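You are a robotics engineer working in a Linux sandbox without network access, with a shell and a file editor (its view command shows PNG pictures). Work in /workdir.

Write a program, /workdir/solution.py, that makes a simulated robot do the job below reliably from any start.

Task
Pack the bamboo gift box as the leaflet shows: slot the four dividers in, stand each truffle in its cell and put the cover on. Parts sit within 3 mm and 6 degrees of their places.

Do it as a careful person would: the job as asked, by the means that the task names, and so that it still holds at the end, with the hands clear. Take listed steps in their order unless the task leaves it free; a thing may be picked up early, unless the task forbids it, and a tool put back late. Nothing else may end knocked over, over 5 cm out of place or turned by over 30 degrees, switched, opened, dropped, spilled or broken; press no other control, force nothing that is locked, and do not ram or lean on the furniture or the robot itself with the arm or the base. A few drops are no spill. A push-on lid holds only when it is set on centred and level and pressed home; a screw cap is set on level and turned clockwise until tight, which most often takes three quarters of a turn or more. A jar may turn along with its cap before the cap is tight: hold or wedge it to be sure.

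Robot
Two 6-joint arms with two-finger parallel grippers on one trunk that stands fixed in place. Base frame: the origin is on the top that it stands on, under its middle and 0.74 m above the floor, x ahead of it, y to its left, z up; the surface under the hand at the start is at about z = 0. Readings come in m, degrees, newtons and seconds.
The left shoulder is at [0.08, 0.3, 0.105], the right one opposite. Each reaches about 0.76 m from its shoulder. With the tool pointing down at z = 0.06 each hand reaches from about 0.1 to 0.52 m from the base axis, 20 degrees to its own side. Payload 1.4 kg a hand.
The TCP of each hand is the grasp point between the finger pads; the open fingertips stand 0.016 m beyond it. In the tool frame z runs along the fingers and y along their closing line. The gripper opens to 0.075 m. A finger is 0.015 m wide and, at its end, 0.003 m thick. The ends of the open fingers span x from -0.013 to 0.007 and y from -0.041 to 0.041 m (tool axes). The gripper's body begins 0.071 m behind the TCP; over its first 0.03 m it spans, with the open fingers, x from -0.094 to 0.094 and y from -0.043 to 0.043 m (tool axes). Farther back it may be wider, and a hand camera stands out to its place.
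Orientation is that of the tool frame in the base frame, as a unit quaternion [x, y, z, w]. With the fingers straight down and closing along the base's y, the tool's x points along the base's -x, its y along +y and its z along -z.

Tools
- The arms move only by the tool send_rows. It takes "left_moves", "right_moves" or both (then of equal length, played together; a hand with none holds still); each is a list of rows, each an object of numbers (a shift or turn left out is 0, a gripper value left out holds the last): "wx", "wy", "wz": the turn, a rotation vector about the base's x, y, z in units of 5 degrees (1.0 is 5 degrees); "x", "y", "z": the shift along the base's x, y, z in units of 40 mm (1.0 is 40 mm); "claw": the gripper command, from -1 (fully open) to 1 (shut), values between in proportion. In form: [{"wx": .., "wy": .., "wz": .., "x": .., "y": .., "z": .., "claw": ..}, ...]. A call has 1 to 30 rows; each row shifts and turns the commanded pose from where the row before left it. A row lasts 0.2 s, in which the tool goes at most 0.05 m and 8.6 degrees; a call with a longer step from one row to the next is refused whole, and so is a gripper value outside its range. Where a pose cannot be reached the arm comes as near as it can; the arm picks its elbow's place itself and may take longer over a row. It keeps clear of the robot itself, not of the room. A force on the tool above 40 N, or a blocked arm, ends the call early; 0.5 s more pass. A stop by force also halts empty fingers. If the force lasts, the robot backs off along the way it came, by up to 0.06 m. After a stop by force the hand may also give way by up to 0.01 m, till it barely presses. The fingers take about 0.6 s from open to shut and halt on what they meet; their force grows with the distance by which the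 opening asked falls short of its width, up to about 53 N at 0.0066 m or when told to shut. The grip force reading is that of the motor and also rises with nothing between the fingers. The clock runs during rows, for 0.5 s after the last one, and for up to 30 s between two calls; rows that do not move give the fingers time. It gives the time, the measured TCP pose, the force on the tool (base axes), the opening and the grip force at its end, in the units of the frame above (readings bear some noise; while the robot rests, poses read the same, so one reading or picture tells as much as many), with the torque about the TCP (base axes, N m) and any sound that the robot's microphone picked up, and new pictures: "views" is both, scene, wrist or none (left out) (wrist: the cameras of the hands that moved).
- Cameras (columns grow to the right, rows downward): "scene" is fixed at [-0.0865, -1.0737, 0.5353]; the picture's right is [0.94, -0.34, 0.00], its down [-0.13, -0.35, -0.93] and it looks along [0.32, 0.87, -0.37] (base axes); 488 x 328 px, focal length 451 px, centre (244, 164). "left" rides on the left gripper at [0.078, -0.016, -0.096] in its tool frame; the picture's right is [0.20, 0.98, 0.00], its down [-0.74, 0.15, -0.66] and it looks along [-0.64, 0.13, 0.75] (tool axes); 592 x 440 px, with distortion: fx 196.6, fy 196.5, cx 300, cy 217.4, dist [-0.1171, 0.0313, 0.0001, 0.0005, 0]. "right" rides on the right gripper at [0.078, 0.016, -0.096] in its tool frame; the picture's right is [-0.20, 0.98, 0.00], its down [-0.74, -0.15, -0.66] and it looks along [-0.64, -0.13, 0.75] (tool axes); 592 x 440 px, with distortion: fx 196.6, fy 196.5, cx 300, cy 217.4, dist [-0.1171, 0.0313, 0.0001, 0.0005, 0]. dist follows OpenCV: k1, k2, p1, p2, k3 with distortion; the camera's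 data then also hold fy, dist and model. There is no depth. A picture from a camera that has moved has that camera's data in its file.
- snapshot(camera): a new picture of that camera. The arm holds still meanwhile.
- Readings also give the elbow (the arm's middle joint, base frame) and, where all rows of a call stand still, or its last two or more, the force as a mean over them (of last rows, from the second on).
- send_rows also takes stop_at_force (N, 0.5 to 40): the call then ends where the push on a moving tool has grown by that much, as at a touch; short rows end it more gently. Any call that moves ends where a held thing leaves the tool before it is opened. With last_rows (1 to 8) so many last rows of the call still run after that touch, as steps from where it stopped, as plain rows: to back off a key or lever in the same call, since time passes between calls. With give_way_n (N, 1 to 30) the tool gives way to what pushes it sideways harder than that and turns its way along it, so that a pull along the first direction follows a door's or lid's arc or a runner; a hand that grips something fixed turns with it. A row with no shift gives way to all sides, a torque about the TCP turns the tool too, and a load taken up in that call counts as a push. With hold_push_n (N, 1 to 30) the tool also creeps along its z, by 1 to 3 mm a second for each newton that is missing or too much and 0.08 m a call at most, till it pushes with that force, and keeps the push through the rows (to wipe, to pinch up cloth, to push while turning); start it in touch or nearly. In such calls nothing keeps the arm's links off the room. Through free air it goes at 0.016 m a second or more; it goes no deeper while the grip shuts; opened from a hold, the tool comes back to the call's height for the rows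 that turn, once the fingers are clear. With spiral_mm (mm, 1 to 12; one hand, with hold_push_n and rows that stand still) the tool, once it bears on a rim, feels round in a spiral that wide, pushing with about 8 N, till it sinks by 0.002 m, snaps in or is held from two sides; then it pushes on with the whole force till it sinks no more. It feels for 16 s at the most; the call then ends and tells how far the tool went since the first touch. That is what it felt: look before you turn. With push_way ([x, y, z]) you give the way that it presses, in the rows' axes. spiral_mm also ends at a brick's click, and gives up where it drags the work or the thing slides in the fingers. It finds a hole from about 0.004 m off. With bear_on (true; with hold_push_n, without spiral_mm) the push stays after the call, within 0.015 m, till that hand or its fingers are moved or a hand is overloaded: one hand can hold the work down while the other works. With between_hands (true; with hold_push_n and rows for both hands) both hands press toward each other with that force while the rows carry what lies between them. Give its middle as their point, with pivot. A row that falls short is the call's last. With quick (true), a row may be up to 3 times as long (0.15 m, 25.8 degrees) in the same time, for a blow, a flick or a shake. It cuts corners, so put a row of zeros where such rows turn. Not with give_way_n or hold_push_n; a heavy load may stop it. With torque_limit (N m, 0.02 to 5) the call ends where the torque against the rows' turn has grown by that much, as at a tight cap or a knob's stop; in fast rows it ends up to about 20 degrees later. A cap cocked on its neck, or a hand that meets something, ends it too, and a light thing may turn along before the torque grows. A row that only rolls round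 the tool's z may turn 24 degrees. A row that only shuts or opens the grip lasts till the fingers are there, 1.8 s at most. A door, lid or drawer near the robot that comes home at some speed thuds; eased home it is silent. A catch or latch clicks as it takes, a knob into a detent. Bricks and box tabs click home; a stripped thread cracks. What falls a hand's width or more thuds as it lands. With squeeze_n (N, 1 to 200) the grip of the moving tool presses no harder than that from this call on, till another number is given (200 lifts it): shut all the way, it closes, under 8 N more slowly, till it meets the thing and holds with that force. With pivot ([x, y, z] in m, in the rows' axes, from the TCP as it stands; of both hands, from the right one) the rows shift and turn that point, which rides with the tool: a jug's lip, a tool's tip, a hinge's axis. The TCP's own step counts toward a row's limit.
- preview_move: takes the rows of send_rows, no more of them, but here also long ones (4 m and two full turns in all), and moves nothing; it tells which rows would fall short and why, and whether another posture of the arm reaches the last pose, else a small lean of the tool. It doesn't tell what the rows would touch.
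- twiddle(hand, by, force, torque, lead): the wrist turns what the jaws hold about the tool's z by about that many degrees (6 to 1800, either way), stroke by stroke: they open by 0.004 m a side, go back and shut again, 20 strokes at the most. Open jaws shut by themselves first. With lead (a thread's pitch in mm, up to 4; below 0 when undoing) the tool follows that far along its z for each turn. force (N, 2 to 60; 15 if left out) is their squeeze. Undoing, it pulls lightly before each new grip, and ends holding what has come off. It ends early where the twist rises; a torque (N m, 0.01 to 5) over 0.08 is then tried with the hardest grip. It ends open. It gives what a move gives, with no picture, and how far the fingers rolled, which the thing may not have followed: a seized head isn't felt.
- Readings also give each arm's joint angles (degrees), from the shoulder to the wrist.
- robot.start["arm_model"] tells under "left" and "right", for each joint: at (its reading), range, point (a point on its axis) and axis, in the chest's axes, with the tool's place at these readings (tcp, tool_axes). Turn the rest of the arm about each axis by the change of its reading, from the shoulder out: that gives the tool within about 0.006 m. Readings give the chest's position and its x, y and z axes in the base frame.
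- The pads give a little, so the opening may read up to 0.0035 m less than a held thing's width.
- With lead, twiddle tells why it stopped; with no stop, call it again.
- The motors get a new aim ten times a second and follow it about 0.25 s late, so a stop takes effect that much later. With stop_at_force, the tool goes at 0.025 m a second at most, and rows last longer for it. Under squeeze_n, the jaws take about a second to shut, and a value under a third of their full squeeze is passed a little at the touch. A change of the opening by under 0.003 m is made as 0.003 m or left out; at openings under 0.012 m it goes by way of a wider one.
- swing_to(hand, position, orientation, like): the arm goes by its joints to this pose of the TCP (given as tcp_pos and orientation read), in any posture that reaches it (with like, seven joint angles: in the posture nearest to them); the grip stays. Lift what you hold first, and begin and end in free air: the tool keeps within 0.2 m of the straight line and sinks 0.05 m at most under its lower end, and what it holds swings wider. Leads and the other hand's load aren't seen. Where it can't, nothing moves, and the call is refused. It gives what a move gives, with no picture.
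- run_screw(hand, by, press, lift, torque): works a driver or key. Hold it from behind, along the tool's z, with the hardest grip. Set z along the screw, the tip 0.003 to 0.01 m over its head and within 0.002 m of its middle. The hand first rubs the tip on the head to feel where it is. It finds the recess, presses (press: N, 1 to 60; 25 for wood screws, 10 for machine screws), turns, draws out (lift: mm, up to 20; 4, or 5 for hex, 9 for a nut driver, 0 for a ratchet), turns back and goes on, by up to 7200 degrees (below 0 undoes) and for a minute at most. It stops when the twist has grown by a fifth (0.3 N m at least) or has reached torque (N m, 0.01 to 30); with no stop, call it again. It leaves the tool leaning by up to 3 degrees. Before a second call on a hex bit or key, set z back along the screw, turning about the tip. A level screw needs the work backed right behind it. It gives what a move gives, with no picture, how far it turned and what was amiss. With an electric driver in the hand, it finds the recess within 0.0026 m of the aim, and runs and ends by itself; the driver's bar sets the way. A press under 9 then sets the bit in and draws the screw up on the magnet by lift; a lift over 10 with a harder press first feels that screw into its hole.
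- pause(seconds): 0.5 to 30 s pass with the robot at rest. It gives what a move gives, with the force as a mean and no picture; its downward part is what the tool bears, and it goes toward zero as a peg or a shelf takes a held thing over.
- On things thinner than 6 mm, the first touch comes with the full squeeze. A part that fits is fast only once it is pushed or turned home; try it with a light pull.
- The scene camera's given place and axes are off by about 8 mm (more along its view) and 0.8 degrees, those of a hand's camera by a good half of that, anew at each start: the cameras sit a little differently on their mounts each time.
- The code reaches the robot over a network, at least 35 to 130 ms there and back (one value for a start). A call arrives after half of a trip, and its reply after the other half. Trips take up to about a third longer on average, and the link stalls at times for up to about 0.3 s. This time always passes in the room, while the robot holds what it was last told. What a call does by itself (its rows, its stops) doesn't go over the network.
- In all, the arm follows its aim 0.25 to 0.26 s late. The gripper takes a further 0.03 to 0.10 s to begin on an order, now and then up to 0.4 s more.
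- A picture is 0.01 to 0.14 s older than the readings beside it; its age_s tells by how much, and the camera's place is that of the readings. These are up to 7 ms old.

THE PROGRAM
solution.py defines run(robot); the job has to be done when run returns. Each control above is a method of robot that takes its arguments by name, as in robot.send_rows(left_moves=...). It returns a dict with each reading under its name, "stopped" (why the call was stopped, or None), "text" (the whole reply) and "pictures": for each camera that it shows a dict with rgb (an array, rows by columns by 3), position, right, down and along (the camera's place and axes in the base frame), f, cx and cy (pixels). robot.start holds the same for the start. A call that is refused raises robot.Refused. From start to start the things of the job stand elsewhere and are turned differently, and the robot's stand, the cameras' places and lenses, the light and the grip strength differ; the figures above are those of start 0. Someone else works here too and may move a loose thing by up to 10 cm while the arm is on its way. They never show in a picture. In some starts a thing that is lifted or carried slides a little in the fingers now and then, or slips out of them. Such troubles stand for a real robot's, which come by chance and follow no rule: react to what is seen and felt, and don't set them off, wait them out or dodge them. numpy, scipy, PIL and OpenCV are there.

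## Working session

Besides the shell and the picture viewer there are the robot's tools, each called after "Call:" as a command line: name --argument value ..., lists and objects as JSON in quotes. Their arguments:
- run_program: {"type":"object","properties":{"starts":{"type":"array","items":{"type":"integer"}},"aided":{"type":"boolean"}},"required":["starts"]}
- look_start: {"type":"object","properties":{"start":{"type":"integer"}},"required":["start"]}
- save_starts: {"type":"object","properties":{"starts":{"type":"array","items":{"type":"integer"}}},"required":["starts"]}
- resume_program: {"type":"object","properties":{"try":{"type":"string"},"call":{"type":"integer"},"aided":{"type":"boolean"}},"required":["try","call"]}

Start 0 reads:
time_s: 0.0
left_tcp_pos: [0.3995, 0.2965, 0.1338]
left_orientation: [-0.004, 1.0, -0.004, 0.004]
left_wrist_force: [-0.6, -0.5, -0.6]
left_torque: [-0.02, -0.03, 0.03]
left_grip_width: 0.0751
left_gripper_force: 0.0
left_joint angles: [0.3, 24.9, 0.0, 72.0, 82.6, 89.5, 0.6]
left_elbow: [0.1909, 0.2989, 0.3449]
right_tcp_pos: [0.3993, -0.2966, 0.1305]
right_orientation: [0.003, 1.0, 0.003, 0.003]
right_wrist_force: [-1.2, 0.7, -0.1]
right_torque: [0.01, 0.01, -0.05]
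right_grip_width: 0.0751
right_gripper_force: 0.0
right_joint angles: [0.3, 24.7, 0.0, 73.0, 81.8, 89.7, 0.7]
right_elbow: [0.1899, -0.2992, 0.3449]
chest position: [0.0001, -0.0, 0.105]
chest axes: [[1.0, 0.0, 0.0], [0.0, 1.0, 0.0], [0.0, 0.0, 1.0]]
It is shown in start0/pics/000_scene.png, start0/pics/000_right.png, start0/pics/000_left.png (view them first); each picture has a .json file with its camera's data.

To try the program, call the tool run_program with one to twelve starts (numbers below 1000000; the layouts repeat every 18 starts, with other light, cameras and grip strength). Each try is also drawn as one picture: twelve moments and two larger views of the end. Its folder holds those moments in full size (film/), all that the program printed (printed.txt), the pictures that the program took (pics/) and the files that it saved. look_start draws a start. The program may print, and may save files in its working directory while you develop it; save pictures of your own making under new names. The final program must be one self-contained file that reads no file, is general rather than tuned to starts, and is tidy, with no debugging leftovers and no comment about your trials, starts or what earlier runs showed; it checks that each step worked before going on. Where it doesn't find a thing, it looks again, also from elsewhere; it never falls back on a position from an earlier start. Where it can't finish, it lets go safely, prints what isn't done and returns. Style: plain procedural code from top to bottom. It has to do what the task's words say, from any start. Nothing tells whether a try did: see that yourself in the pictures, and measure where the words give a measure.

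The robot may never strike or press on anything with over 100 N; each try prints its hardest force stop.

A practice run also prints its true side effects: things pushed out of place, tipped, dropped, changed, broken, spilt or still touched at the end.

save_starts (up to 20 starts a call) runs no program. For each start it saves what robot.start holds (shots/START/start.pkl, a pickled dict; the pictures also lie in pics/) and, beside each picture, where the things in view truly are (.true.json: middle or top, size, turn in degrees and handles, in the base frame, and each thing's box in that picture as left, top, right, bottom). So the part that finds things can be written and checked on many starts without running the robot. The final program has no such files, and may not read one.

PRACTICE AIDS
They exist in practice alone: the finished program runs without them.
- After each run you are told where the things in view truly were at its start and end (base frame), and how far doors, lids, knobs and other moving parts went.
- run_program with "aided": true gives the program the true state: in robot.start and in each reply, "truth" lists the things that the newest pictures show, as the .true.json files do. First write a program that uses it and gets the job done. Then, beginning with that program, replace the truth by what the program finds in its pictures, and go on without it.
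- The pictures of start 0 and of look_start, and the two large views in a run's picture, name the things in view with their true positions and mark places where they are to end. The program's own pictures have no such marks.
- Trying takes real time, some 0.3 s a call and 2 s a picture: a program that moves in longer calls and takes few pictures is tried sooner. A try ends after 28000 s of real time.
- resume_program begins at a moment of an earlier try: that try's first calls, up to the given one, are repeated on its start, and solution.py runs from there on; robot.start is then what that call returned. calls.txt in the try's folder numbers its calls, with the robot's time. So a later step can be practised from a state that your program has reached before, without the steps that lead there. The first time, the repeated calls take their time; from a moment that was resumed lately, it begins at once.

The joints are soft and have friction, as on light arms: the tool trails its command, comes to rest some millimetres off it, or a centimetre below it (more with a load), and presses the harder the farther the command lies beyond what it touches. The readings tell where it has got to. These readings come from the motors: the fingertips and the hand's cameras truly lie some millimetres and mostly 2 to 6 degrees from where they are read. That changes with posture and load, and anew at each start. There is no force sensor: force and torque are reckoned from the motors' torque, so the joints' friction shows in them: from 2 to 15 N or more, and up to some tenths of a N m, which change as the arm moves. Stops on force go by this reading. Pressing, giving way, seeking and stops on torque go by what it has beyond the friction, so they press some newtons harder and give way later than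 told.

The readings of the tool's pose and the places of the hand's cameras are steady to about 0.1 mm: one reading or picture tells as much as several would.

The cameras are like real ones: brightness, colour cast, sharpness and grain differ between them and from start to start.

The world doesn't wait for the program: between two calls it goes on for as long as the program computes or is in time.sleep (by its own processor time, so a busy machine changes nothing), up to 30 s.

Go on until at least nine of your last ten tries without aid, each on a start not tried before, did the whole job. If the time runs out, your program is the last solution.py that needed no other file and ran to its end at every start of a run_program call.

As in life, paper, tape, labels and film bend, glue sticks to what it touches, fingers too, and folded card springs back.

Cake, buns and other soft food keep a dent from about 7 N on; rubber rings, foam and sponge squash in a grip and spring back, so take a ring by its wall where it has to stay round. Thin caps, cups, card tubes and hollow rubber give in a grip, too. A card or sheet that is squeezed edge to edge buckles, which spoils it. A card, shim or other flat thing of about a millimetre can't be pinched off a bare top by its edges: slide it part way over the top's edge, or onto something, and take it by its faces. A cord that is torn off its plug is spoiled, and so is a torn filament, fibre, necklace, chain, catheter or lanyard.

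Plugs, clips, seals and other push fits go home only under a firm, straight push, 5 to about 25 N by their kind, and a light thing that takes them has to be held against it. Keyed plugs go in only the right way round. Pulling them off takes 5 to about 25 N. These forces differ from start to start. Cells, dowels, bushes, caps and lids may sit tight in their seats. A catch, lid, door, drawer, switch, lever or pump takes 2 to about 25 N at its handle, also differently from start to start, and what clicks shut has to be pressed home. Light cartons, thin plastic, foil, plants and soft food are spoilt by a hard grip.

```bash
cd /workdir; ls -laR . | head -60; cat start0/pics/*.json; nproc; free -g; python3 -c "import cv2, numpy, scipy; print(cv2.__version__, numpy.__version__, scipy.__version__)"
```

```text
.:
total 16
drwxr-xr-x  4 agent agent 4096 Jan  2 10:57 .
drwxr-xr-x 22 root  root  4096 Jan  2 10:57 ..
drwxr-xr-x  2 agent agent 4096 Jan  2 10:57 pics
drwxr-xr-x  3 agent agent 4096 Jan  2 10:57 start0

./pics:
total 8
drwxr-xr-x 2 agent agent 4096 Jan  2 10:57 .
drwxr-xr-x 4 agent agent 4096 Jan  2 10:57 ..

./start0:
total 12
drwxr-xr-x 3 agent agent 4096 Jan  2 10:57 .
drwxr-xr-x 4 agent agent 4096 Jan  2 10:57 ..
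drwxr-xr-x 2 agent agent 4096 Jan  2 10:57 pics

./start0/pics:
total 924
drwxr-xr-x 2 agent agent   4096 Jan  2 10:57 .
drwxr-xr-x 3 agent agent   4096 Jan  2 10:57 ..
-rw-r--r-- 1 agent agent    277 Jan  1  1970 000_left.json
-rw-r--r-- 1 agent agent 329357 Jan  1  1970 000_left.png
-rw-r--r-- 1 agent agent    276 Jan  1  1970 000_right.json
-rw-r--r-- 1 agent agent 345016 Jan  1  1970 000_right.png
-rw-r--r-- 1 agent agent    195 Jan  1  1970 000_scene.json
-rw-r--r-- 1 agent agent 244411 Jan  1  1970 000_scene.png
{"position": [0.3203, 0.2821, 0.2303], "right": [-0.2096, 0.9778, -0.0094], "down": [0.7322, 0.1632, 0.6612], "along": [0.6481, 0.1316, -0.7501], "f": 196.6, "cx": 300.0, "cy": 217.4, "fy": 196.5, "dist": [-0.1171, 0.0313, 0.0001, 0.0005, 0], "model": "radial", "age_s": 0.113}{"position": [0.3212, -0.2807, 0.2269], "right": [0.21, 0.9777, 0.0072], "down": [0.7327, -0.1622, 0.6609], "along": [0.6473, -0.1334, -0.7504], "f": 196.6, "cx": 300.0, "cy": 217.4, "fy": 196.5, "dist": [-0.1171, 0.0313, 0.0001, 0.0005, 0], "model": "radial", "age_s": 0.118}{"position": [-0.0865, -1.0737, 0.5353], "right": [0.9404, -0.3401, 0.0], "down": [-0.1259, -0.348, -0.929], "along": [0.316, 0.8736, -0.37], "f": 450.6, "cx": 244.0, "cy": 164.0, "age_s": 0.116}2
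               total        used        free      shared  buff/cache   available
Mem:               3           0           3           0           0           3
Swap:              0           0           0
4.12.0 2.3.5 1.16.1
```

View /workdir/start0/pics/000_scene.png

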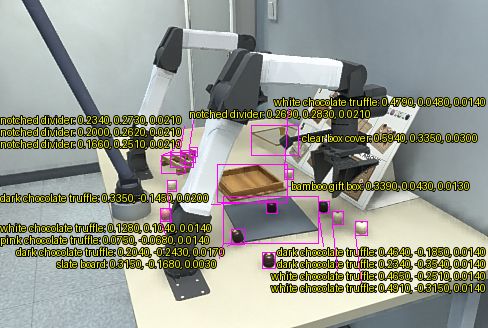

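View /workdir/start0/pics/000_right.png

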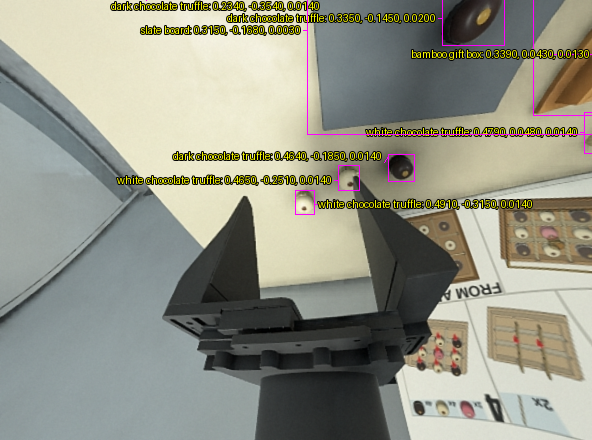

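View /workdir/start0/pics/000_left.png

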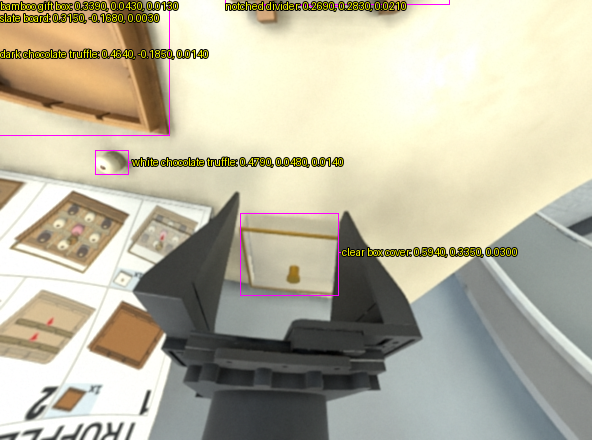

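Call:
save_starts --starts '[0,1,2,3,4,5,6,7,8,9,10,11,12,13,14,15,16,17]'

```text
shots/0: start.pkl, pics/000_scene.true.json, pics/000_right.true.json, pics/000_left.true.json
shots/1: start.pkl, pics/000_scene.true.json, pics/000_right.true.json, pics/000_left.true.json
shots/2: start.pkl, pics/000_scene.true.json, pics/000_right.true.json, pics/000_left.true.json
shots/3: start.pkl, pics/000_scene.true.json, pics/000_right.true.json, pics/000_left.true.json
shots/4: start.pkl, pics/000_scene.true.json, pics/000_right.true.json, pics/000_left.true.json
shots/5: start.pkl, 
shots/6: start.pkl, pics/000_scene.true.json, pics/000_right.true.json, pics/000_left.true.json
shots/7: start.pkl, pics/000_scene.true.json, pics/000_right.true.json, pics/000_left.true.json
shots/8: start.pkl, pics/000_scene.true.json, pics/000_right.true.json, pics/000_left.true.json
shots/9: start.pkl, 
shots/10: start.pkl, pics/000_scene.true.json, pics/000_right.true.json, pics/000_left.true.json
shots/11: start.pkl, pics/000_scene.true.json, pics/000_right.true.json, pics/000_left.true.json
shots/12: start.pkl, pics/000_scene.true.json, pics/000_right.true.json, pics/000_left.true.json
shots/13: start.pkl, pics/000_scene.true.json, pics/000_right.true.json, pics/000_left.true.json
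shots/14: start.pkl, pics/000_scene.true.json, pics/000_right.true.json, pics/000_left.true.json
shots/15: start.pkl, pics/000_scene.true.json, pics/000_right.true.json, pics/000_left.true.json
shots/16: start.pkl, 
shots/17: start.pkl, pics/000_scene.true.json, pics/000_right.true.json, pics/000_left.true.json
```

```bash
cd /workdir; ls -R shots/0 shots/5; cat shots/0/pics/*.true.json; python3 -c "
import pickle
d=pickle.load(open('shots/0/start.pkl','rb'))
for k,v in d.items():
    if k=='pictures':
        for c,p in v.items():
            print(c,{a:(b if a!='rgb' else b.shape) for a,b in p.items()})
    else: print(k,':',v)
"
```

```text
shots/0:
pics
start.pkl

shots/0/pics:
000_left.json
000_left.png
000_left.true.json
000_right.json
000_right.png
000_right.true.json
000_scene.json
000_scene.png
000_scene.true.json

shots/5:
pics
start.pkl

shots/5/pics:
000_left.json
000_left.png
000_right.json
000_right.png
000_scene.json
000_scene.png
{"time_s": 0.0, "things": [{"name": "bamboo gift box", "centre": [0.339, 0.043, 0.013], "size": [0.176, 0.176, 0.026], "yaw": -87.0, "tilt": 0, "foot_top_z": [0.0, 0.026], "box": [-590, -450, 169, 135]}, {"name": "notched divider", "centre": [0.166, 0.251, 0.021], "size": [0.151, 0.003, 0.018], "yaw": -73.0, "tilt": 0, "foot_top_z": [0.012, 0.03]}, {"name": "notched divider", "centre": [0.2, 0.262, 0.021], "size": [0.151, 0.003, 0.018], "yaw": -73.0, "tilt": 0, "foot_top_z": [0.012, 0.03]}, {"name": "notched divider", "centre": [0.234, 0.273, 0.021], "size": [0.151, 0.003, 0.018], "yaw": -73.0, "tilt": 180, "foot_top_z": [0.012, 0.03]}, {"name": "notched divider", "centre": [0.269, 0.283, 0.021], "size": [0.151, 0.003, 0.018], "yaw": -73.0, "tilt": 180, "foot_top_z": [0.012, 0.03], "box": [225, -39, 449, 4]}, {"name": "dark chocolate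 truffle", "centre": [0.204, -0.243, 0.017], "size": [0.027, 0.027, 0.028], "yaw": -31.0, "tilt": 22, "foot_top_z": [-0.002, 0.037]}, {"name": "dark chocolate truffle", "centre": [0.464, -0.185, 0.014], "size": [0.027, 0.027, 0.028], "yaw": 113.0, "tilt": 0, "foot_top_z": [0.0, 0.028], "box": [-279, 33, -201, 79]}, {"name": "dark chocolate truffle", "centre": [0.234, -0.354, 0.014], "size": [0.027, 0.027, 0.028], "yaw": -91.0, "tilt": 0, "foot_top_z": [0.0, 0.028]}, {"name": "dark chocolate truffle", "centre": [0.335, -0.145, 0.02], "size": [0.027, 0.027, 0.028], "yaw": 39.0, "tilt": 0, "foot_top_z": [0.006, 0.034]}, {"name": "white chocolate truffle", "centre": [0.479, 0.048, 0.014], "size": [0.027, 0.027, 0.028], "yaw": 141.0, "tilt": 0, "foot_top_z": [0.0, 0.028], "box": [95, 150, 128, 174]}, {"name": "white chocolate truffle", "centre": [0.128, 0.104, 0.014], "size": [0.027, 0.027, 0.028], "yaw": 115.0, "tilt": 0, "foot_top_z": [0.0, 0.028]}, {"name": "white chocolate truffle", "centre": [0.465, -0.251, 0.014], "size": [0.027, 0.027, 0.028], "yaw": -39.0, "tilt": 0, "foot_top_z": [0.0, 0.028]}, {"name": "white chocolate truffle", "centre": [0.491, -0.315, 0.014], "size": [0.027, 0.027, 0.028], "yaw": 110.0, "tilt": 0, "foot_top_z": [0.0, 0.028]}, {"name": "pink chocolate truffle", "centre": [0.075, -0.068, 0.014], "size": [0.027, 0.027, 0.028], "yaw": -19.0, "tilt": 0, "foot_top_z": [0.0, 0.028]}, {"name": "clear box cover", "centre": [0.594, 0.335, 0.03], "size": [0.168, 0.168, 0.06], "yaw": 100.0, "tilt": 0, "foot_top_z": [0.0, 0.06], "box": [240, 213, 338, 295]}, {"name": "slate board", "centre": [0.315, -0.168, 0.003], "size": [0.19, 0.19, 0.006], "yaw": -95.0, "tilt": 0, "foot_top_z": [0.0, 0.006], "box": [-413, -192, -93, 54]}]}{"time_s": 0.0, "things": [{"name":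 "bamboo gift box", "centre": [0.339, 0.043, 0.013], "size": [0.176, 0.176, 0.026], "yaw": -87.0, "tilt": 0, "foot_top_z": [0.0, 0.026], "box": [533, -451, 1193, 115]}, {"name": "notched divider", "centre": [0.166, 0.251, 0.021], "size": [0.151, 0.003, 0.018], "yaw": -73.0, "tilt": 0, "foot_top_z": [0.012, 0.03]}, {"name": "notched divider", "centre": [0.2, 0.262, 0.021], "size": [0.151, 0.003, 0.018], "yaw": -73.0, "tilt": 0, "foot_top_z": [0.012, 0.03]}, {"name": "notched divider", "centre": [0.234, 0.273, 0.021], "size": [0.151, 0.003, 0.018], "yaw": -73.0, "tilt": 180, "foot_top_z": [0.012, 0.03]}, {"name": "notched divider", "centre": [0.269, 0.283, 0.021], "size": [0.151, 0.003, 0.018], "yaw": -73.0, "tilt": 180, "foot_top_z": [0.012, 0.03]}, {"name": "dark chocolate truffle", "centre": [0.204, -0.243, 0.017], "size": [0.027, 0.027, 0.028], "yaw": -31.0, "tilt": 22, "foot_top_z": [-0.002, 0.037]}, {"name": "dark chocolate truffle", "centre": [0.464, -0.185, 0.014], "size": [0.027, 0.027, 0.028], "yaw": 113.0, "tilt": 0, "foot_top_z": [0.0, 0.028], "box": [388, 154, 414, 181]}, {"name": "dark chocolate truffle", "centre": [0.234, -0.354, 0.014], "size": [0.027, 0.027, 0.028], "yaw": -91.0, "tilt": 0, "foot_top_z": [0.0, 0.028], "box": [111, -114, 181, -48]}, {"name": "dark chocolate truffle", "centre": [0.335, -0.145, 0.02], "size": [0.027, 0.027, 0.028], "yaw": 39.0, "tilt": 0, "foot_top_z": [0.006, 0.034], "box": [442, -15, 504, 45]}, {"name": "white chocolate truffle", "centre": [0.479, 0.048, 0.014], "size": [0.027, 0.027, 0.028], "yaw": 141.0, "tilt": 0, "foot_top_z": [0.0, 0.028], "box": [584, 112, 685, 153]}, {"name": "white chocolate truffle", "centre": [0.128, 0.104, 0.014], "size": [0.027, 0.027, 0.028], "yaw": 115.0, "tilt": 0, "foot_top_z": [0.0, 0.028]},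 {"name": "white chocolate truffle", "centre": [0.465, -0.251, 0.014], "size": [0.027, 0.027, 0.028], "yaw": -39.0, "tilt": 0, "foot_top_z": [0.0, 0.028], "box": [338, 165, 359, 190]}, {"name": "white chocolate truffle", "centre": [0.491, -0.315, 0.014], "size": [0.027, 0.027, 0.028], "yaw": 110.0, "tilt": 0, "foot_top_z": [0.0, 0.028], "box": [295, 190, 314, 214]}, {"name": "pink chocolate truffle", "centre": [0.075, -0.068, 0.014], "size": [0.027, 0.027, 0.028], "yaw": -19.0, "tilt": 0, "foot_top_z": [0.0, 0.028]}, {"name": "clear box cover", "centre": [0.594, 0.335, 0.03], "size": [0.168, 0.168, 0.06], "yaw": 100.0, "tilt": 0, "foot_top_z": [0.0, 0.06]}, {"name": "slate board", "centre": [0.315, -0.168, 0.003], "size": [0.19, 0.19, 0.006], "yaw": -95.0, "tilt": 0, "foot_top_z": [0.0, 0.006], "box": [307, -229, 749, 134]}]}{"time_s": 0.0, "things": [{"name": "bamboo gift box", "centre": [0.339, 0.043, 0.013], "size": [0.176, 0.176, 0.026], "yaw": -87.0, "tilt": 0, "foot_top_z": [0.0, 0.026], "box": [217, 164, 287, 202]}, {"name": "notched divider", "centre": [0.166, 0.251, 0.021], "size": [0.151, 0.003, 0.018], "yaw": -73.0, "tilt": 0, "foot_top_z": [0.012, 0.03], "box": [161, 155, 185, 173]}, {"name": "notched divider", "centre": [0.2, 0.262, 0.021], "size": [0.151, 0.003, 0.018], "yaw": -73.0, "tilt": 0, "foot_top_z": [0.012, 0.03], "box": [170, 152, 193, 167]}, {"name": "notched divider", "centre": [0.234, 0.273, 0.021], "size": [0.151, 0.003, 0.018], "yaw": -73.0, "tilt": 180, "foot_top_z": [0.012, 0.03], "box": [180, 150, 195, 162]}, {"name": "notched divider", "centre": [0.269, 0.283, 0.021], "size": [0.151, 0.003, 0.018], "yaw": -73.0, "tilt": 180, "foot_top_z": [0.012, 0.03], "box": [189, 147, 197, 156]}, {"name": "dark chocolate truffle", "centre": [0.204, -0.243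, 0.017], "size": [0.027, 0.027, 0.028], "yaw": -31.0, "tilt": 22, "foot_top_z": [-0.002, 0.037], "box": [231, 229, 244, 244]}, {"name": "dark chocolate truffle", "centre": [0.464, -0.185, 0.014], "size": [0.027, 0.027, 0.028], "yaw": 113.0, "tilt": 0, "foot_top_z": [0.0, 0.028], "box": [318, 201, 329, 213]}, {"name": "dark chocolate truffle", "centre": [0.234, -0.354, 0.014], "size": [0.027, 0.027, 0.028], "yaw": -91.0, "tilt": 0, "foot_top_z": [0.0, 0.028], "box": [262, 252, 275, 268]}, {"name": "dark chocolate truffle", "centre": [0.335, -0.145, 0.02], "size": [0.027, 0.027, 0.028], "yaw": 39.0, "tilt": 0, "foot_top_z": [0.006, 0.034], "box": [266, 201, 277, 213]}, {"name": "white chocolate truffle", "centre": [0.479, 0.048, 0.014], "size": [0.027, 0.027, 0.028], "yaw": 141.0, "tilt": 0, "foot_top_z": [0.0, 0.028], "box": [284, 169, 293, 179]}, {"name": "white chocolate truffle", "centre": [0.128, 0.104, 0.014], "size": [0.027, 0.027, 0.028], "yaw": 115.0, "tilt": 0, "foot_top_z": [0.0, 0.028], "box": [167, 180, 176, 191]}, {"name": "white chocolate truffle", "centre": [0.465, -0.251, 0.014], "size": [0.027, 0.027, 0.028], "yaw": -39.0, "tilt": 0, "foot_top_z": [0.0, 0.028], "box": [332, 211, 343, 224]}, {"name": "white chocolate truffle", "centre": [0.491, -0.315, 0.014], "size": [0.027, 0.027, 0.028], "yaw": 110.0, "tilt": 0, "foot_top_z": [0.0, 0.028], "box": [355, 221, 367, 235]}, {"name": "pink chocolate truffle", "centre": [0.075, -0.068, 0.014], "size": [0.027, 0.027, 0.028], "yaw": -19.0, "tilt": 0, "foot_top_z": [0.0, 0.028], "box": [160, 208, 170, 221]}, {"name": "clear box cover", "centre": [0.594, 0.335, 0.03], "size": [0.168, 0.168, 0.06], "yaw": 100.0, "tilt": 0, "foot_top_z": [0.0, 0.06], "box": [251, 125, 298, 155]}, {"name": "slate board", "centre": [0.315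, -0.168, 0.003], "size": [0.19, 0.19, 0.006], "yaw": -95.0, "tilt": 0, "foot_top_z": [0.0, 0.006], "box": [223, 196, 318, 243]}]}stopped : None
text : time_s: 0.0
left_tcp_pos: [0.3995, 0.2965, 0.1338]
left_orientation: [-0.004, 1.0, -0.004, 0.004]
left_wrist_force: [-0.6, -0.5, -0.6]
left_torque: [-0.02, -0.03, 0.03]
left_grip_width: 0.0751
left_gripper_force: 0.0
left_joint angles: [0.3, 24.9, 0.0, 72.0, 82.6, 89.5, 0.6]
left_elbow: [0.1909, 0.2989, 0.3449]
right_tcp_pos: [0.3993, -0.2966, 0.1305]
right_orientation: [0.003, 1.0, 0.003, 0.003]
right_wrist_force: [-1.2, 0.7, -0.1]
right_torque: [0.01, 0.01, -0.05]
right_grip_width: 0.0751
right_gripper_force: 0.0
right_joint angles: [0.3, 24.7, 0.0, 73.0, 81.8, 89.7, 0.7]
right_elbow: [0.1899, -0.2992, 0.3449]
chest position: [0.0001, -0.0, 0.105]
chest axes: [[1.0, 0.0, 0.0], [0.0, 1.0, 0.0], [0.0, 0.0, 1.0]]
time_s : 0.0
left_tcp_pos : [0.3995, 0.2965, 0.1338]
left_orientation : [-0.004, 1.0, -0.004, 0.004]
left_wrist_force : [-0.6, -0.5, -0.6]
left_torque : [-0.02, -0.03, 0.03]
left_grip_width : 0.0751
left_gripper_force : 0.0
left_joint angles : [0.3, 24.9, 0.0, 72.0, 82.6, 89.5, 0.6]
left_elbow : [0.1909, 0.2989, 0.3449]
right_tcp_pos : [0.3993, -0.2966, 0.1305]
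right_orientation : [0.003, 1.0, 0.003, 0.003]
right_wrist_force : [-1.2, 0.7, -0.1]
right_torque : [0.01, 0.01, -0.05]
right_grip_width : 0.0751
right_gripper_force : 0.0
right_joint angles : [0.3, 24.7, 0.0, 73.0, 81.8, 89.7, 0.7]
right_elbow : [0.1899, -0.2992, 0.3449]
chest position : [0.0001, -0.0, 0.105]
chest axes : [[1.0, 0.0, 0.0], [0.0, 1.0, 0.0], [0.0, 0.0, 1.0]]
scene {'position': array([-0.0865, -1.0737,  0.5353]), 'right': array([ 0.9404, -0.3401,  0.    ]), 'down': array([-0.1259, -0.348 , -0.929 ]), 'along': array([ 0.316 ,  0.8736, -0.37  ]), 'f': 450.6, 'cx': 244.0, 'cy': 164.0, 'age_s': 0.116, 'rgb': (328, 488, 3)}
right {'position': array([ 0.3212, -0.2807,  0.2269]), 'right': array([0.21  , 0.9777, 0.0072]), 'down': array([ 0.7327, -0.1622,  0.6609]), 'along': array([ 0.6473, -0.1334, -0.7504]), 'f': 196.6, 'cx': 300.0, 'cy': 217.4, 'fy': 196.5, 'dist': array([-1.171e-01,  3.130e-02,  1.000e-04,  5.000e-04,  0.000e+00]), 'model': 'radial', 'age_s': 0.118, 'rgb': (440, 592, 3)}
left {'position': array([0.3203, 0.2821, 0.2303]), 'right': array([-0.2096,  0.9778, -0.0094]), 'down': array([0.7322, 0.1632, 0.6612]), 'along': array([ 0.6481,  0.1316, -0.7501]), 'f': 196.6, 'cx': 300.0, 'cy': 217.4, 'fy': 196.5, 'dist': array([-1.171e-01,  3.130e-02,  1.000e-04,  5.000e-04,  0.000e+00]), 'model': 'radial', 'age_s': 0.113, 'rgb': (440, 592, 3)}
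arm_model : {'left': {'at': [0.27, 24.89, 0.0, 72.01, 82.63, 89.53, 0.62], 'range': [[-148.0, 173.0], [-88.0, 118.0], [0.0, 0.0], [2.0, 175.0], [-88.0, 88.0], [2.0, 178.0], [-118.0, 118.0]], 'point': [[0.06, 0.3, -0.0409], [0.08, 0.2999, 0.0], [0.08, 0.2999, 0.0], [0.1911, 0.2994, 0.2395], [0.4416, 0.2982, 0.2696], [0.4817, 0.298, 0.196], [0.4424, 0.2979, 0.1603]], 'axis': [[0.0, 0.0, -1.0], [0.0047, 1.0, 0.0], [0.0, 0.0, 0.0], [0.0047, 1.0, 0.0], [0.0047, 1.0, 0.0], [1.0, -0.0047, 0.0082], [-0.0082, 0.0083, 0.9999]], 'slides': [False, False, False, False, False, False, False], 'tcp': [0.3995, 0.2965, 0.029], 'tool_axes': [[-1.0, -0.0062, -0.0081], [-0.0061, 0.9999, -0.0083], [0.0082, -0.0083, -0.9999]]}, 'right': {'at': [0.28, 24.73, 0.0, 73.02, 81.83, 89.67, 0.72], 'range': [[-148.0, 173.0], [-88.0, 118.0], [0.0, 0.0], [2.0, 175.0], [-88.0, 88.0], [2.0, 178.0], [-118.0, 118.0]], 'point': [[0.06, -0.3, -0.0409], [0.08, -0.2999, 0.0], [0.08, -0.2999, 0.0], [0.1904, -0.2993, 0.2398], [0.4413, -0.2981, 0.2662], [0.4813, -0.298, 0.1925], [0.4421, -0.2979, 0.1569]], 'axis': [[0.0, 0.0, 1.0], [-0.0049, 1.0, 0.0], [0.0, 0.0, 0.0], [-0.0049, 1.0, 0.0], [-0.0049, 1.0, 0.0], [-1.0, -0.0049, -0.0073], [0.0073, 0.0059, -1.0]], 'slides': [False, False, False, False, False, False, False], 'tcp': [0.3991, -0.2968, 0.0256], 'tool_axes': [[-0.9999, 0.0078, -0.0072], [0.0077, 1.0, 0.0059], [0.0073, 0.0059, -1.0]]}}
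```

```bash
cd /workdir; mkdir -p tmp; cat > tmp/sheet.py <<'E'
import pickle,numpy as np,cv2,sys
from PIL import Image
for cam in ['scene','left','right']:
    ims=[pickle.load(open(f'shots/{i}/start.pkl','rb'))['pictures'][cam]['rgb'] for i in range(18)]
    print([i.shape for i in ims])
    ims=[cv2.resize(i,(488,340)) for i in ims]
    for i,im in enumerate(ims): cv2.putText(im,str(i),(5,25),0,1,(255,0,0),2)
    for k in range(2):
        rows=[np.hstack(ims[k*9+r*3:k*9+r*3+3]) for r in range(3)]
        Image.fromarray(np.vstack(rows)).save(f'tmp/sheet_{cam}{k}.png')
E
python3 tmp/sheet.py
python3 - <<'E'
import json,os
for i in range(18):
    f=f'/workdir/shots/{i}/pics/000_scene.true.json'
    if not os.path.exists(f): print(i,'none'); continue
    print('---',i)
    for t in json.load(open(f))['things']:
        print('  ',t['name'],t['centre'],t['size'],t['yaw'],t['tilt'])
E
```

```text
[(328, 488, 3), (328, 488, 3), (328, 488, 3), (328, 488, 3), (328, 488, 3), (328, 488, 3), (328, 488, 3), (328, 488, 3), (328, 488, 3), (328, 488, 3), (328, 488, 3), (328, 488, 3), (328, 488, 3), (328, 488, 3), (328, 488, 3), (328, 488, 3), (328, 488, 3), (328, 488, 3)]
[(440, 592, 3), (440, 592, 3), (440, 592, 3), (440, 592, 3), (440, 592, 3), (440, 592, 3), (440, 592, 3), (440, 592, 3), (440, 592, 3), (440, 592, 3), (440, 592, 3), (440, 592, 3), (440, 592, 3), (440, 592, 3), (440, 592, 3), (440, 592, 3), (440, 592, 3), (440, 592, 3)]
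[(440, 592, 3), (440, 592, 3), (440, 592, 3), (440, 592, 3), (440, 592, 3), (440, 592, 3), (440, 592, 3), (440, 592, 3), (440, 592, 3), (440, 592, 3), (440, 592, 3), (440, 592, 3), (440, 592, 3), (440, 592, 3), (440, 592, 3), (440, 592, 3), (440, 592, 3), (440, 592, 3)]
--- 0
   bamboo gift box [0.339, 0.043, 0.013] [0.176, 0.176, 0.026] -87.0 0
   notched divider [0.166, 0.251, 0.021] [0.151, 0.003, 0.018] -73.0 0
   notched divider [0.2, 0.262, 0.021] [0.151, 0.003, 0.018] -73.0 0
   notched divider [0.234, 0.273, 0.021] [0.151, 0.003, 0.018] -73.0 180
   notched divider [0.269, 0.283, 0.021] [0.151, 0.003, 0.018] -73.0 180
   dark chocolate truffle [0.204, -0.243, 0.017] [0.027, 0.027, 0.028] -31.0 22
   dark chocolate truffle [0.464, -0.185, 0.014] [0.027, 0.027, 0.028] 113.0 0
   dark chocolate truffle [0.234, -0.354, 0.014] [0.027, 0.027, 0.028] -91.0 0
   dark chocolate truffle [0.335, -0.145, 0.02] [0.027, 0.027, 0.028] 39.0 0
   white chocolate truffle [0.479, 0.048, 0.014] [0.027, 0.027, 0.028] 141.0 0
   white chocolate truffle [0.128, 0.104, 0.014] [0.027, 0.027, 0.028] 115.0 0
   white chocolate truffle [0.465, -0.251, 0.014] [0.027, 0.027, 0.028] -39.0 0
   white chocolate truffle [0.491, -0.315, 0.014] [0.027, 0.027, 0.028] 110.0 0
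   pink chocolate truffle [0.075, -0.068, 0.014] [0.027, 0.027, 0.028] -19.0 0
   clear box cover [0.594, 0.335, 0.03] [0.168, 0.168, 0.06] 100.0 0
   slate board [0.315, -0.168, 0.003] [0.19, 0.19, 0.006] -95.0 0
--- 1
   bamboo gift box [0.219, -0.056, 0.013] [0.176, 0.176, 0.026] -92.0 0
   notched divider [0.155, 0.186, 0.021] [0.151, 0.003, 0.018] -95.0 0
   notched divider [0.191, 0.183, 0.021] [0.151, 0.003, 0.018] -95.0 0
   notched divider [0.227, 0.179, 0.021] [0.151, 0.003, 0.018] -95.0 180
   notched divider [0.262, 0.176, 0.021] [0.151, 0.003, 0.018] -95.0 180
   dark chocolate truffle [0.171, -0.232, 0.014] [0.027, 0.027, 0.028] -12.0 0
   dark chocolate truffle [0.376, -0.084, 0.014] [0.027, 0.027, 0.028] 92.0 0
   dark chocolate truffle [0.462, -0.107, 0.014] [0.027, 0.027, 0.028] 56.0 0
   white chocolate truffle [0.399, 0.003, 0.014] [0.027, 0.027, 0.028] -58.0 0
   white chocolate truffle [0.397, -0.223, 0.02] [0.027, 0.027, 0.028] -114.0 0
   white chocolate truffle [0.432, -0.416, 0.014] [0.027, 0.027, 0.028] -113.0 0
   white chocolate truffle [0.491, -0.244, 0.014] [0.027, 0.027, 0.028] 83.0 0
   pink chocolate truffle [0.362, -0.301, 0.02] [0.027, 0.027, 0.028] -130.0 0
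   clear box cover [0.496, 0.253, 0.03] [0.168, 0.168, 0.06] 103.0 0
   slate board [0.333, -0.27, 0.003] [0.19, 0.19, 0.006] -90.0 0
   divider stand [0.209, 0.181, 0.01] [0.114, 0.136, 0.019] -95.0 0
--- 2
   bamboo gift box [0.253, 0.01, 0.013] [0.176, 0.176, 0.026] -162.0 0
   notched divider [0.239, 0.218, 0.021] [0.151, 0.003, 0.018] -89.0 0
   notched divider [0.275, 0.219, 0.021] [0.151, 0.003, 0.018] -89.0 0
   notched divider [0.311, 0.22, 0.021] [0.151, 0.003, 0.018] -89.0 180
   notched divider [0.347, 0.221, 0.021] [0.151, 0.003, 0.018] -89.0 180
   dark chocolate truffle [0.142, -0.233, 0.014] [0.027, 0.027, 0.028] -42.0 0
   dark chocolate truffle [0.334, -0.264, 0.02] [0.027, 0.027, 0.028] 66.0 0
   dark chocolate truffle [0.262, -0.326, 0.017] [0.027, 0.027, 0.028] 124.0 19
   dark chocolate truffle [0.142, -0.293, 0.014] [0.027, 0.027, 0.028] 25.0 0
   white chocolate truffle [0.415, -0.195, 0.02] [0.027, 0.027, 0.028] 169.0 0
   white chocolate truffle [0.488, -0.22, 0.014] [0.027, 0.027, 0.028] 118.0 0
   white chocolate truffle [0.203, -0.269, 0.014] [0.027, 0.027, 0.028] 88.0 0
   white chocolate truffle [0.445, 0.07, 0.014] [0.027, 0.027, 0.028] 163.0 0
   pink chocolate truffle [0.44, 0.021, 0.014] [0.027, 0.027, 0.028] 107.0 0
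   clear box cover [0.567, 0.283, 0.03] [0.168, 0.168, 0.06] 81.0 0
   slate board [0.333, -0.22, 0.003] [0.19, 0.19, 0.006] -90.0 0
--- 3
   bamboo gift box [0.354, -0.019, 0.013] [0.176, 0.176, 0.026] -89.0 0
   notched divider [0.231, 0.199, 0.021] [0.151, 0.003, 0.018] -98.0 0
   notched divider [0.267, 0.194, 0.021] [0.151, 0.003, 0.018] -98.0 0
   notched divider [0.302, 0.189, 0.021] [0.151, 0.003, 0.018] -98.0 180
   notched divider [0.338, 0.184, 0.021] [0.151, 0.003, 0.018] -98.0 180
   dark chocolate truffle [0.47, -0.234, 0.014] [0.027, 0.027, 0.028] 48.0 0
   dark chocolate truffle [0.189, 0.033, 0.014] [0.027, 0.027, 0.028] 21.0 0
   dark chocolate truffle [0.328, -0.381, 0.013] [0.027, 0.027, 0.028] -160.0 84
   dark chocolate truffle [0.282, -0.313, 0.02] [0.027, 0.027, 0.028] 46.0 0
   white chocolate truffle [0.125, 0.029, 0.014] [0.027, 0.027, 0.028] -109.0 0
   white chocolate truffle [0.16, -0.295, 0.014] [0.027, 0.027, 0.028] 8.0 0
   white chocolate truffle [0.409, -0.409, 0.014] [0.027, 0.027, 0.028] 22.0 0
   white chocolate truffle [0.199, -0.142, 0.014] [0.027, 0.027, 0.028] 12.0 0
   pink chocolate truffle [0.281, -0.257, 0.02] [0.027, 0.027, 0.028] -131.0 0
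   clear box cover [0.569, 0.282, 0.03] [0.168, 0.168, 0.06] -57.0 0
   slate board [0.333, -0.27, 0.003] [0.19, 0.19, 0.006] -90.0 0
--- 4
   bamboo gift box [0.323, 0.081, 0.013] [0.176, 0.176, 0.026] -89.0 0
   notched divider [0.225, 0.321, 0.021] [0.151, 0.003, 0.018] -94.0 0
   notched divider [0.261, 0.319, 0.021] [0.151, 0.003, 0.018] -94.0 0
   notched divider [0.297, 0.316, 0.021] [0.151, 0.003, 0.018] -94.0 180
   notched divider [0.333, 0.314, 0.021] [0.151, 0.003, 0.018] -94.0 180
   dark chocolate truffle [0.461, 0.044, 0.014] [0.027, 0.027, 0.028] 67.0 0
   dark chocolate truffle [0.404, -0.067, 0.014] [0.027, 0.027, 0.028] -96.0 0
   dark chocolate truffle [0.447, 0.149, 0.014] [0.027, 0.027, 0.028] 149.0 0
   dark chocolate truffle [0.159, 0.016, 0.014] [0.027, 0.027, 0.028] 40.0 0
   white chocolate truffle [0.213, -0.176, 0.02] [0.027, 0.027, 0.028] -133.0 0
   white chocolate truffle [0.309, -0.29, 0.02] [0.027, 0.027, 0.028] -139.0 0
   white chocolate truffle [0.343, -0.045, 0.014] [0.027, 0.027, 0.028] -93.0 0
   pink chocolate truffle [0.47, -0.021, 0.014] [0.027, 0.027, 0.028] -24.0 0
   clear box cover [0.533, 0.431, 0.03] [0.168, 0.168, 0.06] 179.0 0
   divider stand [0.279, 0.318, 0.01] [0.114, 0.136, 0.019] -94.0 0
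   slate board [0.278, -0.215, 0.003] [0.19, 0.19, 0.006] -103.0 0
5 none
--- 6
   bamboo gift box [0.318, 0.065, 0.013] [0.176, 0.176, 0.026] -90.0 0
   notched divider [0.243, 0.256, 0.021] [0.151, 0.003, 0.018] -91.0 0
   notched divider [0.279, 0.256, 0.021] [0.151, 0.003, 0.018] -91.0 0
   notched divider [0.315, 0.256, 0.021] [0.151, 0.003, 0.018] -91.0 180
   notched divider [0.351, 0.255, 0.021] [0.151, 0.003, 0.018] -91.0 180
   dark chocolate truffle [0.122, 0.138, 0.014] [0.027, 0.027, 0.028] 138.0 0
   dark chocolate truffle [0.456, 0.107, 0.014] [0.027, 0.027, 0.028] 167.0 0
   dark chocolate truffle [0.487, -0.035, 0.014] [0.027, 0.027, 0.028] -88.0 0
   dark chocolate truffle [0.454, 0.03, 0.014] [0.027, 0.027, 0.028] -1.0 0
   white chocolate truffle [0.3, -0.216, 0.02] [0.027, 0.027, 0.028] 148.0 0
   white chocolate truffle [0.371, -0.278, 0.014] [0.027, 0.027, 0.028] 15.0 0
   white chocolate truffle [0.486, -0.137, 0.014] [0.027, 0.027, 0.028] 163.0 0
   white chocolate truffle [0.236, -0.165, 0.02] [0.027, 0.027, 0.028] -102.0 0
   pink chocolate truffle [0.35, -0.063, 0.02] [0.027, 0.027, 0.028] -179.0 0
   clear box cover [0.539, 0.411, 0.03] [0.168, 0.168, 0.06] -20.0 0
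   divider stand [0.297, 0.256, 0.01] [0.114, 0.136, 0.019] -91.0 0
--- 7
   bamboo gift box [0.237, 0.145, 0.013] [0.176, 0.176, 0.026] -91.0 0
   notched divider [0.189, 0.39, 0.021] [0.151, 0.003, 0.018] -115.0 0
   notched divider [0.222, 0.374, 0.021] [0.151, 0.003, 0.018] -115.0 0
   notched divider [0.254, 0.359, 0.021] [0.151, 0.003, 0.018] -115.0 180
   notched divider [0.287, 0.344, 0.021] [0.151, 0.003, 0.018] -115.0 180
   dark chocolate truffle [0.412, 0.046, 0.014] [0.027, 0.027, 0.028] -88.0 0
   dark chocolate truffle [0.1, -0.081, 0.014] [0.027, 0.027, 0.028] 89.0 0
   dark chocolate truffle [0.405, -0.183, 0.014] [0.027, 0.027, 0.028] 153.0 0
   dark chocolate truffle [0.395, -0.129, 0.014] [0.027, 0.027, 0.028] -151.0 0
   white chocolate truffle [0.301, -0.168, 0.02] [0.027, 0.027, 0.028] -12.0 0
   white chocolate truffle [0.266, 0.012, 0.014] [0.027, 0.027, 0.028] -44.0 0
   white chocolate truffle [0.362, 0.137, 0.014] [0.027, 0.027, 0.028] 58.0 0
   white chocolate truffle [0.336, -0.045, 0.02] [0.027, 0.027, 0.028] 162.0 0
   pink chocolate truffle [0.223, -0.199, 0.02] [0.027, 0.027, 0.028] -158.0 0
   clear box cover [0.459, 0.386, 0.03] [0.168, 0.168, 0.06] 156.0 0
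   divider stand [0.238, 0.367, 0.01] [0.114, 0.136, 0.019] -115.0 0
--- 8
   bamboo gift box [0.324, 0.184, 0.013] [0.176, 0.176, 0.026] -93.0 0
   notched divider [0.193, 0.364, 0.021] [0.151, 0.003, 0.018] -80.0 0
   notched divider [0.264, 0.377, 0.021] [0.151, 0.003, 0.018] -80.0 180
   notched divider [0.299, 0.383, 0.021] [0.151, 0.003, 0.018] -80.0 180
   dark chocolate truffle [0.23, -0.032, 0.017] [0.027, 0.027, 0.028] -6.0 18
   dark chocolate truffle [0.453, 0.286, 0.014] [0.027, 0.027, 0.028] 138.0 0
   dark chocolate truffle [0.493, 0.136, 0.014] [0.027, 0.027, 0.028] 154.0 0
   dark chocolate truffle [0.375, -0.234, 0.014] [0.027, 0.027, 0.028] -136.0 0
   white chocolate truffle [0.153, 0.128, 0.014] [0.027, 0.027, 0.028] 34.0 0
   white chocolate truffle [0.18, 0.051, 0.014] [0.027, 0.027, 0.028] -129.0 0
   white chocolate truffle [0.497, -0.072, 0.014] [0.027, 0.027, 0.028] -101.0 0
   white chocolate truffle [0.186, -0.131, 0.014] [0.027, 0.027, 0.028] -164.0 0
   pink chocolate truffle [0.318, -0.141, 0.02] [0.027, 0.027, 0.028] -21.0 0
   clear box cover [0.513, 0.432, 0.03] [0.168, 0.168, 0.06] -12.0 0
   divider stand [0.246, 0.373, 0.01] [0.114, 0.136, 0.019] -80.0 0
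   slate board [0.334, -0.079, 0.003] [0.19, 0.19, 0.006] -93.0 0
9 none
--- 10
   bamboo gift box [0.215, 0.053, 0.013] [0.176, 0.176, 0.026] -169.0 0
   notched divider [0.307, 0.288, 0.021] [0.151, 0.003, 0.018] -105.0 0
   notched divider [0.342, 0.279, 0.021] [0.151, 0.003, 0.018] -105.0 0
   notched divider [0.377, 0.269, 0.021] [0.151, 0.003, 0.018] -105.0 180
   notched divider [0.411, 0.26, 0.021] [0.151, 0.003, 0.018] -105.0 180
   dark chocolate truffle [0.308, -0.137, 0.02] [0.027, 0.027, 0.028] 144.0 0
   dark chocolate truffle [0.447, -0.001, 0.014] [0.027, 0.027, 0.028] 26.0 0
   dark chocolate truffle [0.419, 0.139, 0.014] [0.027, 0.027, 0.028] -97.0 0
   dark chocolate truffle [0.18, -0.094, 0.014] [0.027, 0.027, 0.028] 126.0 0
   white chocolate truffle [0.501, -0.187, 0.014] [0.027, 0.027, 0.028] -171.0 0
   white chocolate truffle [0.365, -0.225, 0.02] [0.027, 0.027, 0.028] -161.0 0
   white chocolate truffle [0.391, -0.144, 0.02] [0.027, 0.027, 0.028] 107.0 0
   white chocolate truffle [0.172, -0.15, 0.014] [0.027, 0.027, 0.028] 43.0 0
   pink chocolate truffle [0.346, -0.084, 0.02] [0.027, 0.027, 0.028] -61.0 0
   clear box cover [0.578, 0.393, 0.03] [0.168, 0.168, 0.06] 69.0 0
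   divider stand [0.359, 0.274, 0.01] [0.114, 0.136, 0.019] -105.0 0
--- 11
   bamboo gift box [0.332, 0.044, 0.013] [0.176, 0.176, 0.026] 79.0 0
   notched divider [0.333, 0.254, 0.021] [0.151, 0.003, 0.018] -91.0 0
   notched divider [0.369, 0.254, 0.021] [0.151, 0.003, 0.018] -91.0 0
   notched divider [0.405, 0.253, 0.021] [0.151, 0.003, 0.018] -91.0 180
   notched divider [0.441, 0.253, 0.021] [0.151, 0.003, 0.018] -91.0 180
   dark chocolate truffle [0.096, 0.055, 0.014] [0.027, 0.027, 0.028] -29.0 0
   dark chocolate truffle [0.546, -0.266, 0.014] [0.027, 0.027, 0.028] -147.0 0
   dark chocolate truffle [0.249, -0.243, 0.02] [0.027, 0.027, 0.028] 174.0 0
   dark chocolate truffle [0.223, -0.299, 0.014] [0.027, 0.027, 0.028] -42.0 0
   white chocolate truffle [0.138, 0.004, 0.014] [0.027, 0.027, 0.028] 31.0 0
   white chocolate truffle [0.473, 0.046, 0.014] [0.027, 0.027, 0.028] 32.0 0
   white chocolate truffle [0.472, -0.186, 0.014] [0.027, 0.027, 0.028] 175.0 0
   white chocolate truffle [0.163, -0.087, 0.014] [0.027, 0.027, 0.028] -161.0 0
   pink chocolate truffle [0.405, -0.199, 0.02] [0.027, 0.027, 0.028] 96.0 0
   clear box cover [0.452, 0.456, 0.03] [0.168, 0.168, 0.06] 2.0 0
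   divider stand [0.387, 0.253, 0.01] [0.114, 0.136, 0.019] -91.0 0
--- 12
   bamboo gift box [0.248, 0.07, 0.013] [0.176, 0.176, 0.026] -170.0 0
   notched divider [0.192, 0.301, 0.021] [0.151, 0.003, 0.018] -78.0 0
   notched divider [0.228, 0.309, 0.021] [0.151, 0.003, 0.018] -78.0 0
   notched divider [0.263, 0.316, 0.021] [0.151, 0.003, 0.018] -78.0 180
   notched divider [0.298, 0.323, 0.021] [0.151, 0.003, 0.018] -78.0 180
   dark chocolate truffle [0.187, -0.164, 0.014] [0.027, 0.027, 0.028] -163.0 0
   dark chocolate truffle [0.394, 0.168, 0.014] [0.027, 0.027, 0.028] 41.0 0
   dark chocolate truffle [0.309, -0.305, 0.014] [0.027, 0.027, 0.028] -18.0 0
   dark chocolate truffle [0.467, -0.075, 0.014] [0.027, 0.027, 0.028] -68.0 0
   white chocolate truffle [0.335, -0.367, 0.014] [0.027, 0.027, 0.028] 82.0 0
   white chocolate truffle [0.468, -0.126, 0.014] [0.027, 0.027, 0.028] 82.0 0
   white chocolate truffle [0.438, 0.081, 0.014] [0.027, 0.027, 0.028] 125.0 0
   white chocolate truffle [0.17, -0.082, 0.014] [0.027, 0.027, 0.028] 127.0 0
   pink chocolate truffle [0.339, -0.198, 0.02] [0.027, 0.027, 0.028] -156.0 0
   clear box cover [0.573, 0.37, 0.03] [0.168, 0.168, 0.06] 131.0 0
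   divider stand [0.245, 0.312, 0.01] [0.114, 0.136, 0.019] -78.0 0
--- 13
   bamboo gift box [0.326, 0.064, 0.013] [0.176, 0.176, 0.026] -96.0 0
   notched divider [0.202, 0.315, 0.021] [0.151, 0.003, 0.018] -109.0 0
   notched divider [0.236, 0.304, 0.021] [0.151, 0.003, 0.018] -109.0 0
   notched divider [0.27, 0.292, 0.021] [0.151, 0.003, 0.018] -109.0 180
   notched divider [0.304, 0.28, 0.021] [0.151, 0.003, 0.018] -109.0 180
   dark chocolate truffle [0.47, -0.04, 0.014] [0.027, 0.027, 0.028] 95.0 0
   dark chocolate truffle [0.339, -0.288, 0.014] [0.027, 0.027, 0.028] 41.0 0
   dark chocolate truffle [0.105, -0.082, 0.014] [0.027, 0.027, 0.028] 112.0 0
   dark chocolate truffle [0.458, -0.245, 0.014] [0.027, 0.027, 0.028] 167.0 0
   white chocolate truffle [0.161, 0.117, 0.014] [0.027, 0.027, 0.028] 43.0 0
   white chocolate truffle [0.456, -0.121, 0.014] [0.027, 0.027, 0.028] -67.0 0
   white chocolate truffle [0.164, -0.034, 0.014] [0.027, 0.027, 0.028] -38.0 0
   white chocolate truffle [0.154, -0.143, 0.014] [0.027, 0.027, 0.028] -148.0 0
   pink chocolate truffle [0.364, -0.16, 0.02] [0.027, 0.027, 0.028] -20.0 0
   clear box cover [0.525, 0.363, 0.03] [0.168, 0.168, 0.06] -75.0 0
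   divider stand [0.253, 0.298, 0.01] [0.114, 0.136, 0.019] -109.0 0
--- 14
   bamboo gift box [0.313, 0.065, 0.013] [0.176, 0.176, 0.026] -86.0 0
   notched divider [0.198, 0.329, 0.021] [0.151, 0.003, 0.018] -118.0 0
   notched divider [0.23, 0.312, 0.021] [0.151, 0.003, 0.018] -118.0 0
   notched divider [0.262, 0.295, 0.021] [0.151, 0.003, 0.018] -118.0 180
   notched divider [0.293, 0.278, 0.021] [0.151, 0.003, 0.018] -118.0 180
   dark chocolate truffle [0.108, 0.043, 0.014] [0.027, 0.027, 0.028] -106.0 0
   dark chocolate truffle [0.286, -0.132, 0.02] [0.027, 0.027, 0.028] 5.0 0
   dark chocolate truffle [0.474, -0.288, 0.014] [0.027, 0.027, 0.028] 102.0 0
   dark chocolate truffle [0.392, -0.063, 0.017] [0.027, 0.027, 0.028] 16.0 21
   white chocolate truffle [0.166, -0.159, 0.014] [0.027, 0.027, 0.028] -74.0 0
   white chocolate truffle [0.163, 0.046, 0.014] [0.027, 0.027, 0.028] -76.0 0
   white chocolate truffle [0.138, -0.101, 0.014] [0.027, 0.027, 0.028] 97.0 0
   white chocolate truffle [0.478, -0.151, 0.014] [0.027, 0.027, 0.028] -34.0 0
   pink chocolate truffle [0.279, -0.058, 0.017] [0.027, 0.027, 0.028] -81.0 16
   clear box cover [0.594, 0.328, 0.03] [0.168, 0.168, 0.06] 92.0 0
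   slate board [0.336, -0.167, 0.003] [0.19, 0.19, 0.006] -91.0 0
--- 15
   bamboo gift box [0.239, -0.013, 0.013] [0.176, 0.176, 0.026] 179.0 0
   notched divider [0.153, 0.199, 0.021] [0.151, 0.003, 0.018] -96.0 0
   notched divider [0.188, 0.194, 0.021] [0.151, 0.003, 0.018] -96.0 0
   notched divider [0.224, 0.19, 0.021] [0.151, 0.003, 0.018] -96.0 180
   notched divider [0.26, 0.186, 0.021] [0.151, 0.003, 0.018] -96.0 180
   dark chocolate truffle [0.243, -0.346, 0.02] [0.027, 0.027, 0.028] 174.0 0
   dark chocolate truffle [0.382, -0.145, 0.014] [0.027, 0.027, 0.028] -146.0 0
   dark chocolate truffle [0.097, -0.148, 0.014] [0.027, 0.027, 0.028] 123.0 0
   dark chocolate truffle [0.425, -0.453, 0.014] [0.027, 0.027, 0.028] -151.0 0
   white chocolate truffle [0.452, -0.263, 0.014] [0.027, 0.027, 0.028] -119.0 0
   white chocolate truffle [0.166, -0.173, 0.014] [0.027, 0.027, 0.028] -122.0 0
   white chocolate truffle [0.169, -0.278, 0.014] [0.027, 0.027, 0.028] 38.0 0
   white chocolate truffle [0.384, -0.246, 0.02] [0.027, 0.027, 0.028] 133.0 0
   pink chocolate truffle [0.448, -0.013, 0.014] [0.027, 0.027, 0.028] 113.0 0
   clear box cover [0.547, 0.346, 0.03] [0.168, 0.168, 0.06] -158.0 0
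   slate board [0.333, -0.27, 0.003] [0.19, 0.19, 0.006] -90.0 0
16 none
--- 17
   bamboo gift box [0.314, 0.063, 0.013] [0.176, 0.176, 0.026] -90.0 0
   notched divider [0.218, 0.286, 0.021] [0.151, 0.003, 0.018] -73.0 0
   notched divider [0.253, 0.297, 0.021] [0.151, 0.003, 0.018] -73.0 0
   notched divider [0.287, 0.307, 0.021] [0.151, 0.003, 0.018] -73.0 180
   notched divider [0.321, 0.318, 0.021] [0.151, 0.003, 0.018] -73.0 180
   dark chocolate truffle [0.467, -0.128, 0.014] [0.027, 0.027, 0.028] 132.0 0
   dark chocolate truffle [0.137, -0.246, 0.014] [0.027, 0.027, 0.028] -58.0 0
   dark chocolate truffle [0.335, -0.13, 0.02] [0.027, 0.027, 0.028] 6.0 0
   dark chocolate truffle [0.473, -0.238, 0.014] [0.027, 0.027, 0.028] 56.0 0
   white chocolate truffle [0.154, -0.01, 0.014] [0.027, 0.027, 0.028] 16.0 0
   white chocolate truffle [0.483, 0.063, 0.014] [0.027, 0.027, 0.028] 162.0 0
   white chocolate truffle [0.311, -0.062, 0.014] [0.027, 0.027, 0.028] -119.0 0
   white chocolate truffle [0.067, -0.121, 0.014] [0.027, 0.027, 0.028] -55.0 0
   pink chocolate truffle [0.136, -0.102, 0.014] [0.027, 0.027, 0.028] 125.0 0
   clear box cover [0.55, 0.316, 0.03] [0.168, 0.168, 0.06] 113.0 0
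   slate board [0.325, -0.198, 0.003] [0.19, 0.19, 0.006] -92.0 0
```

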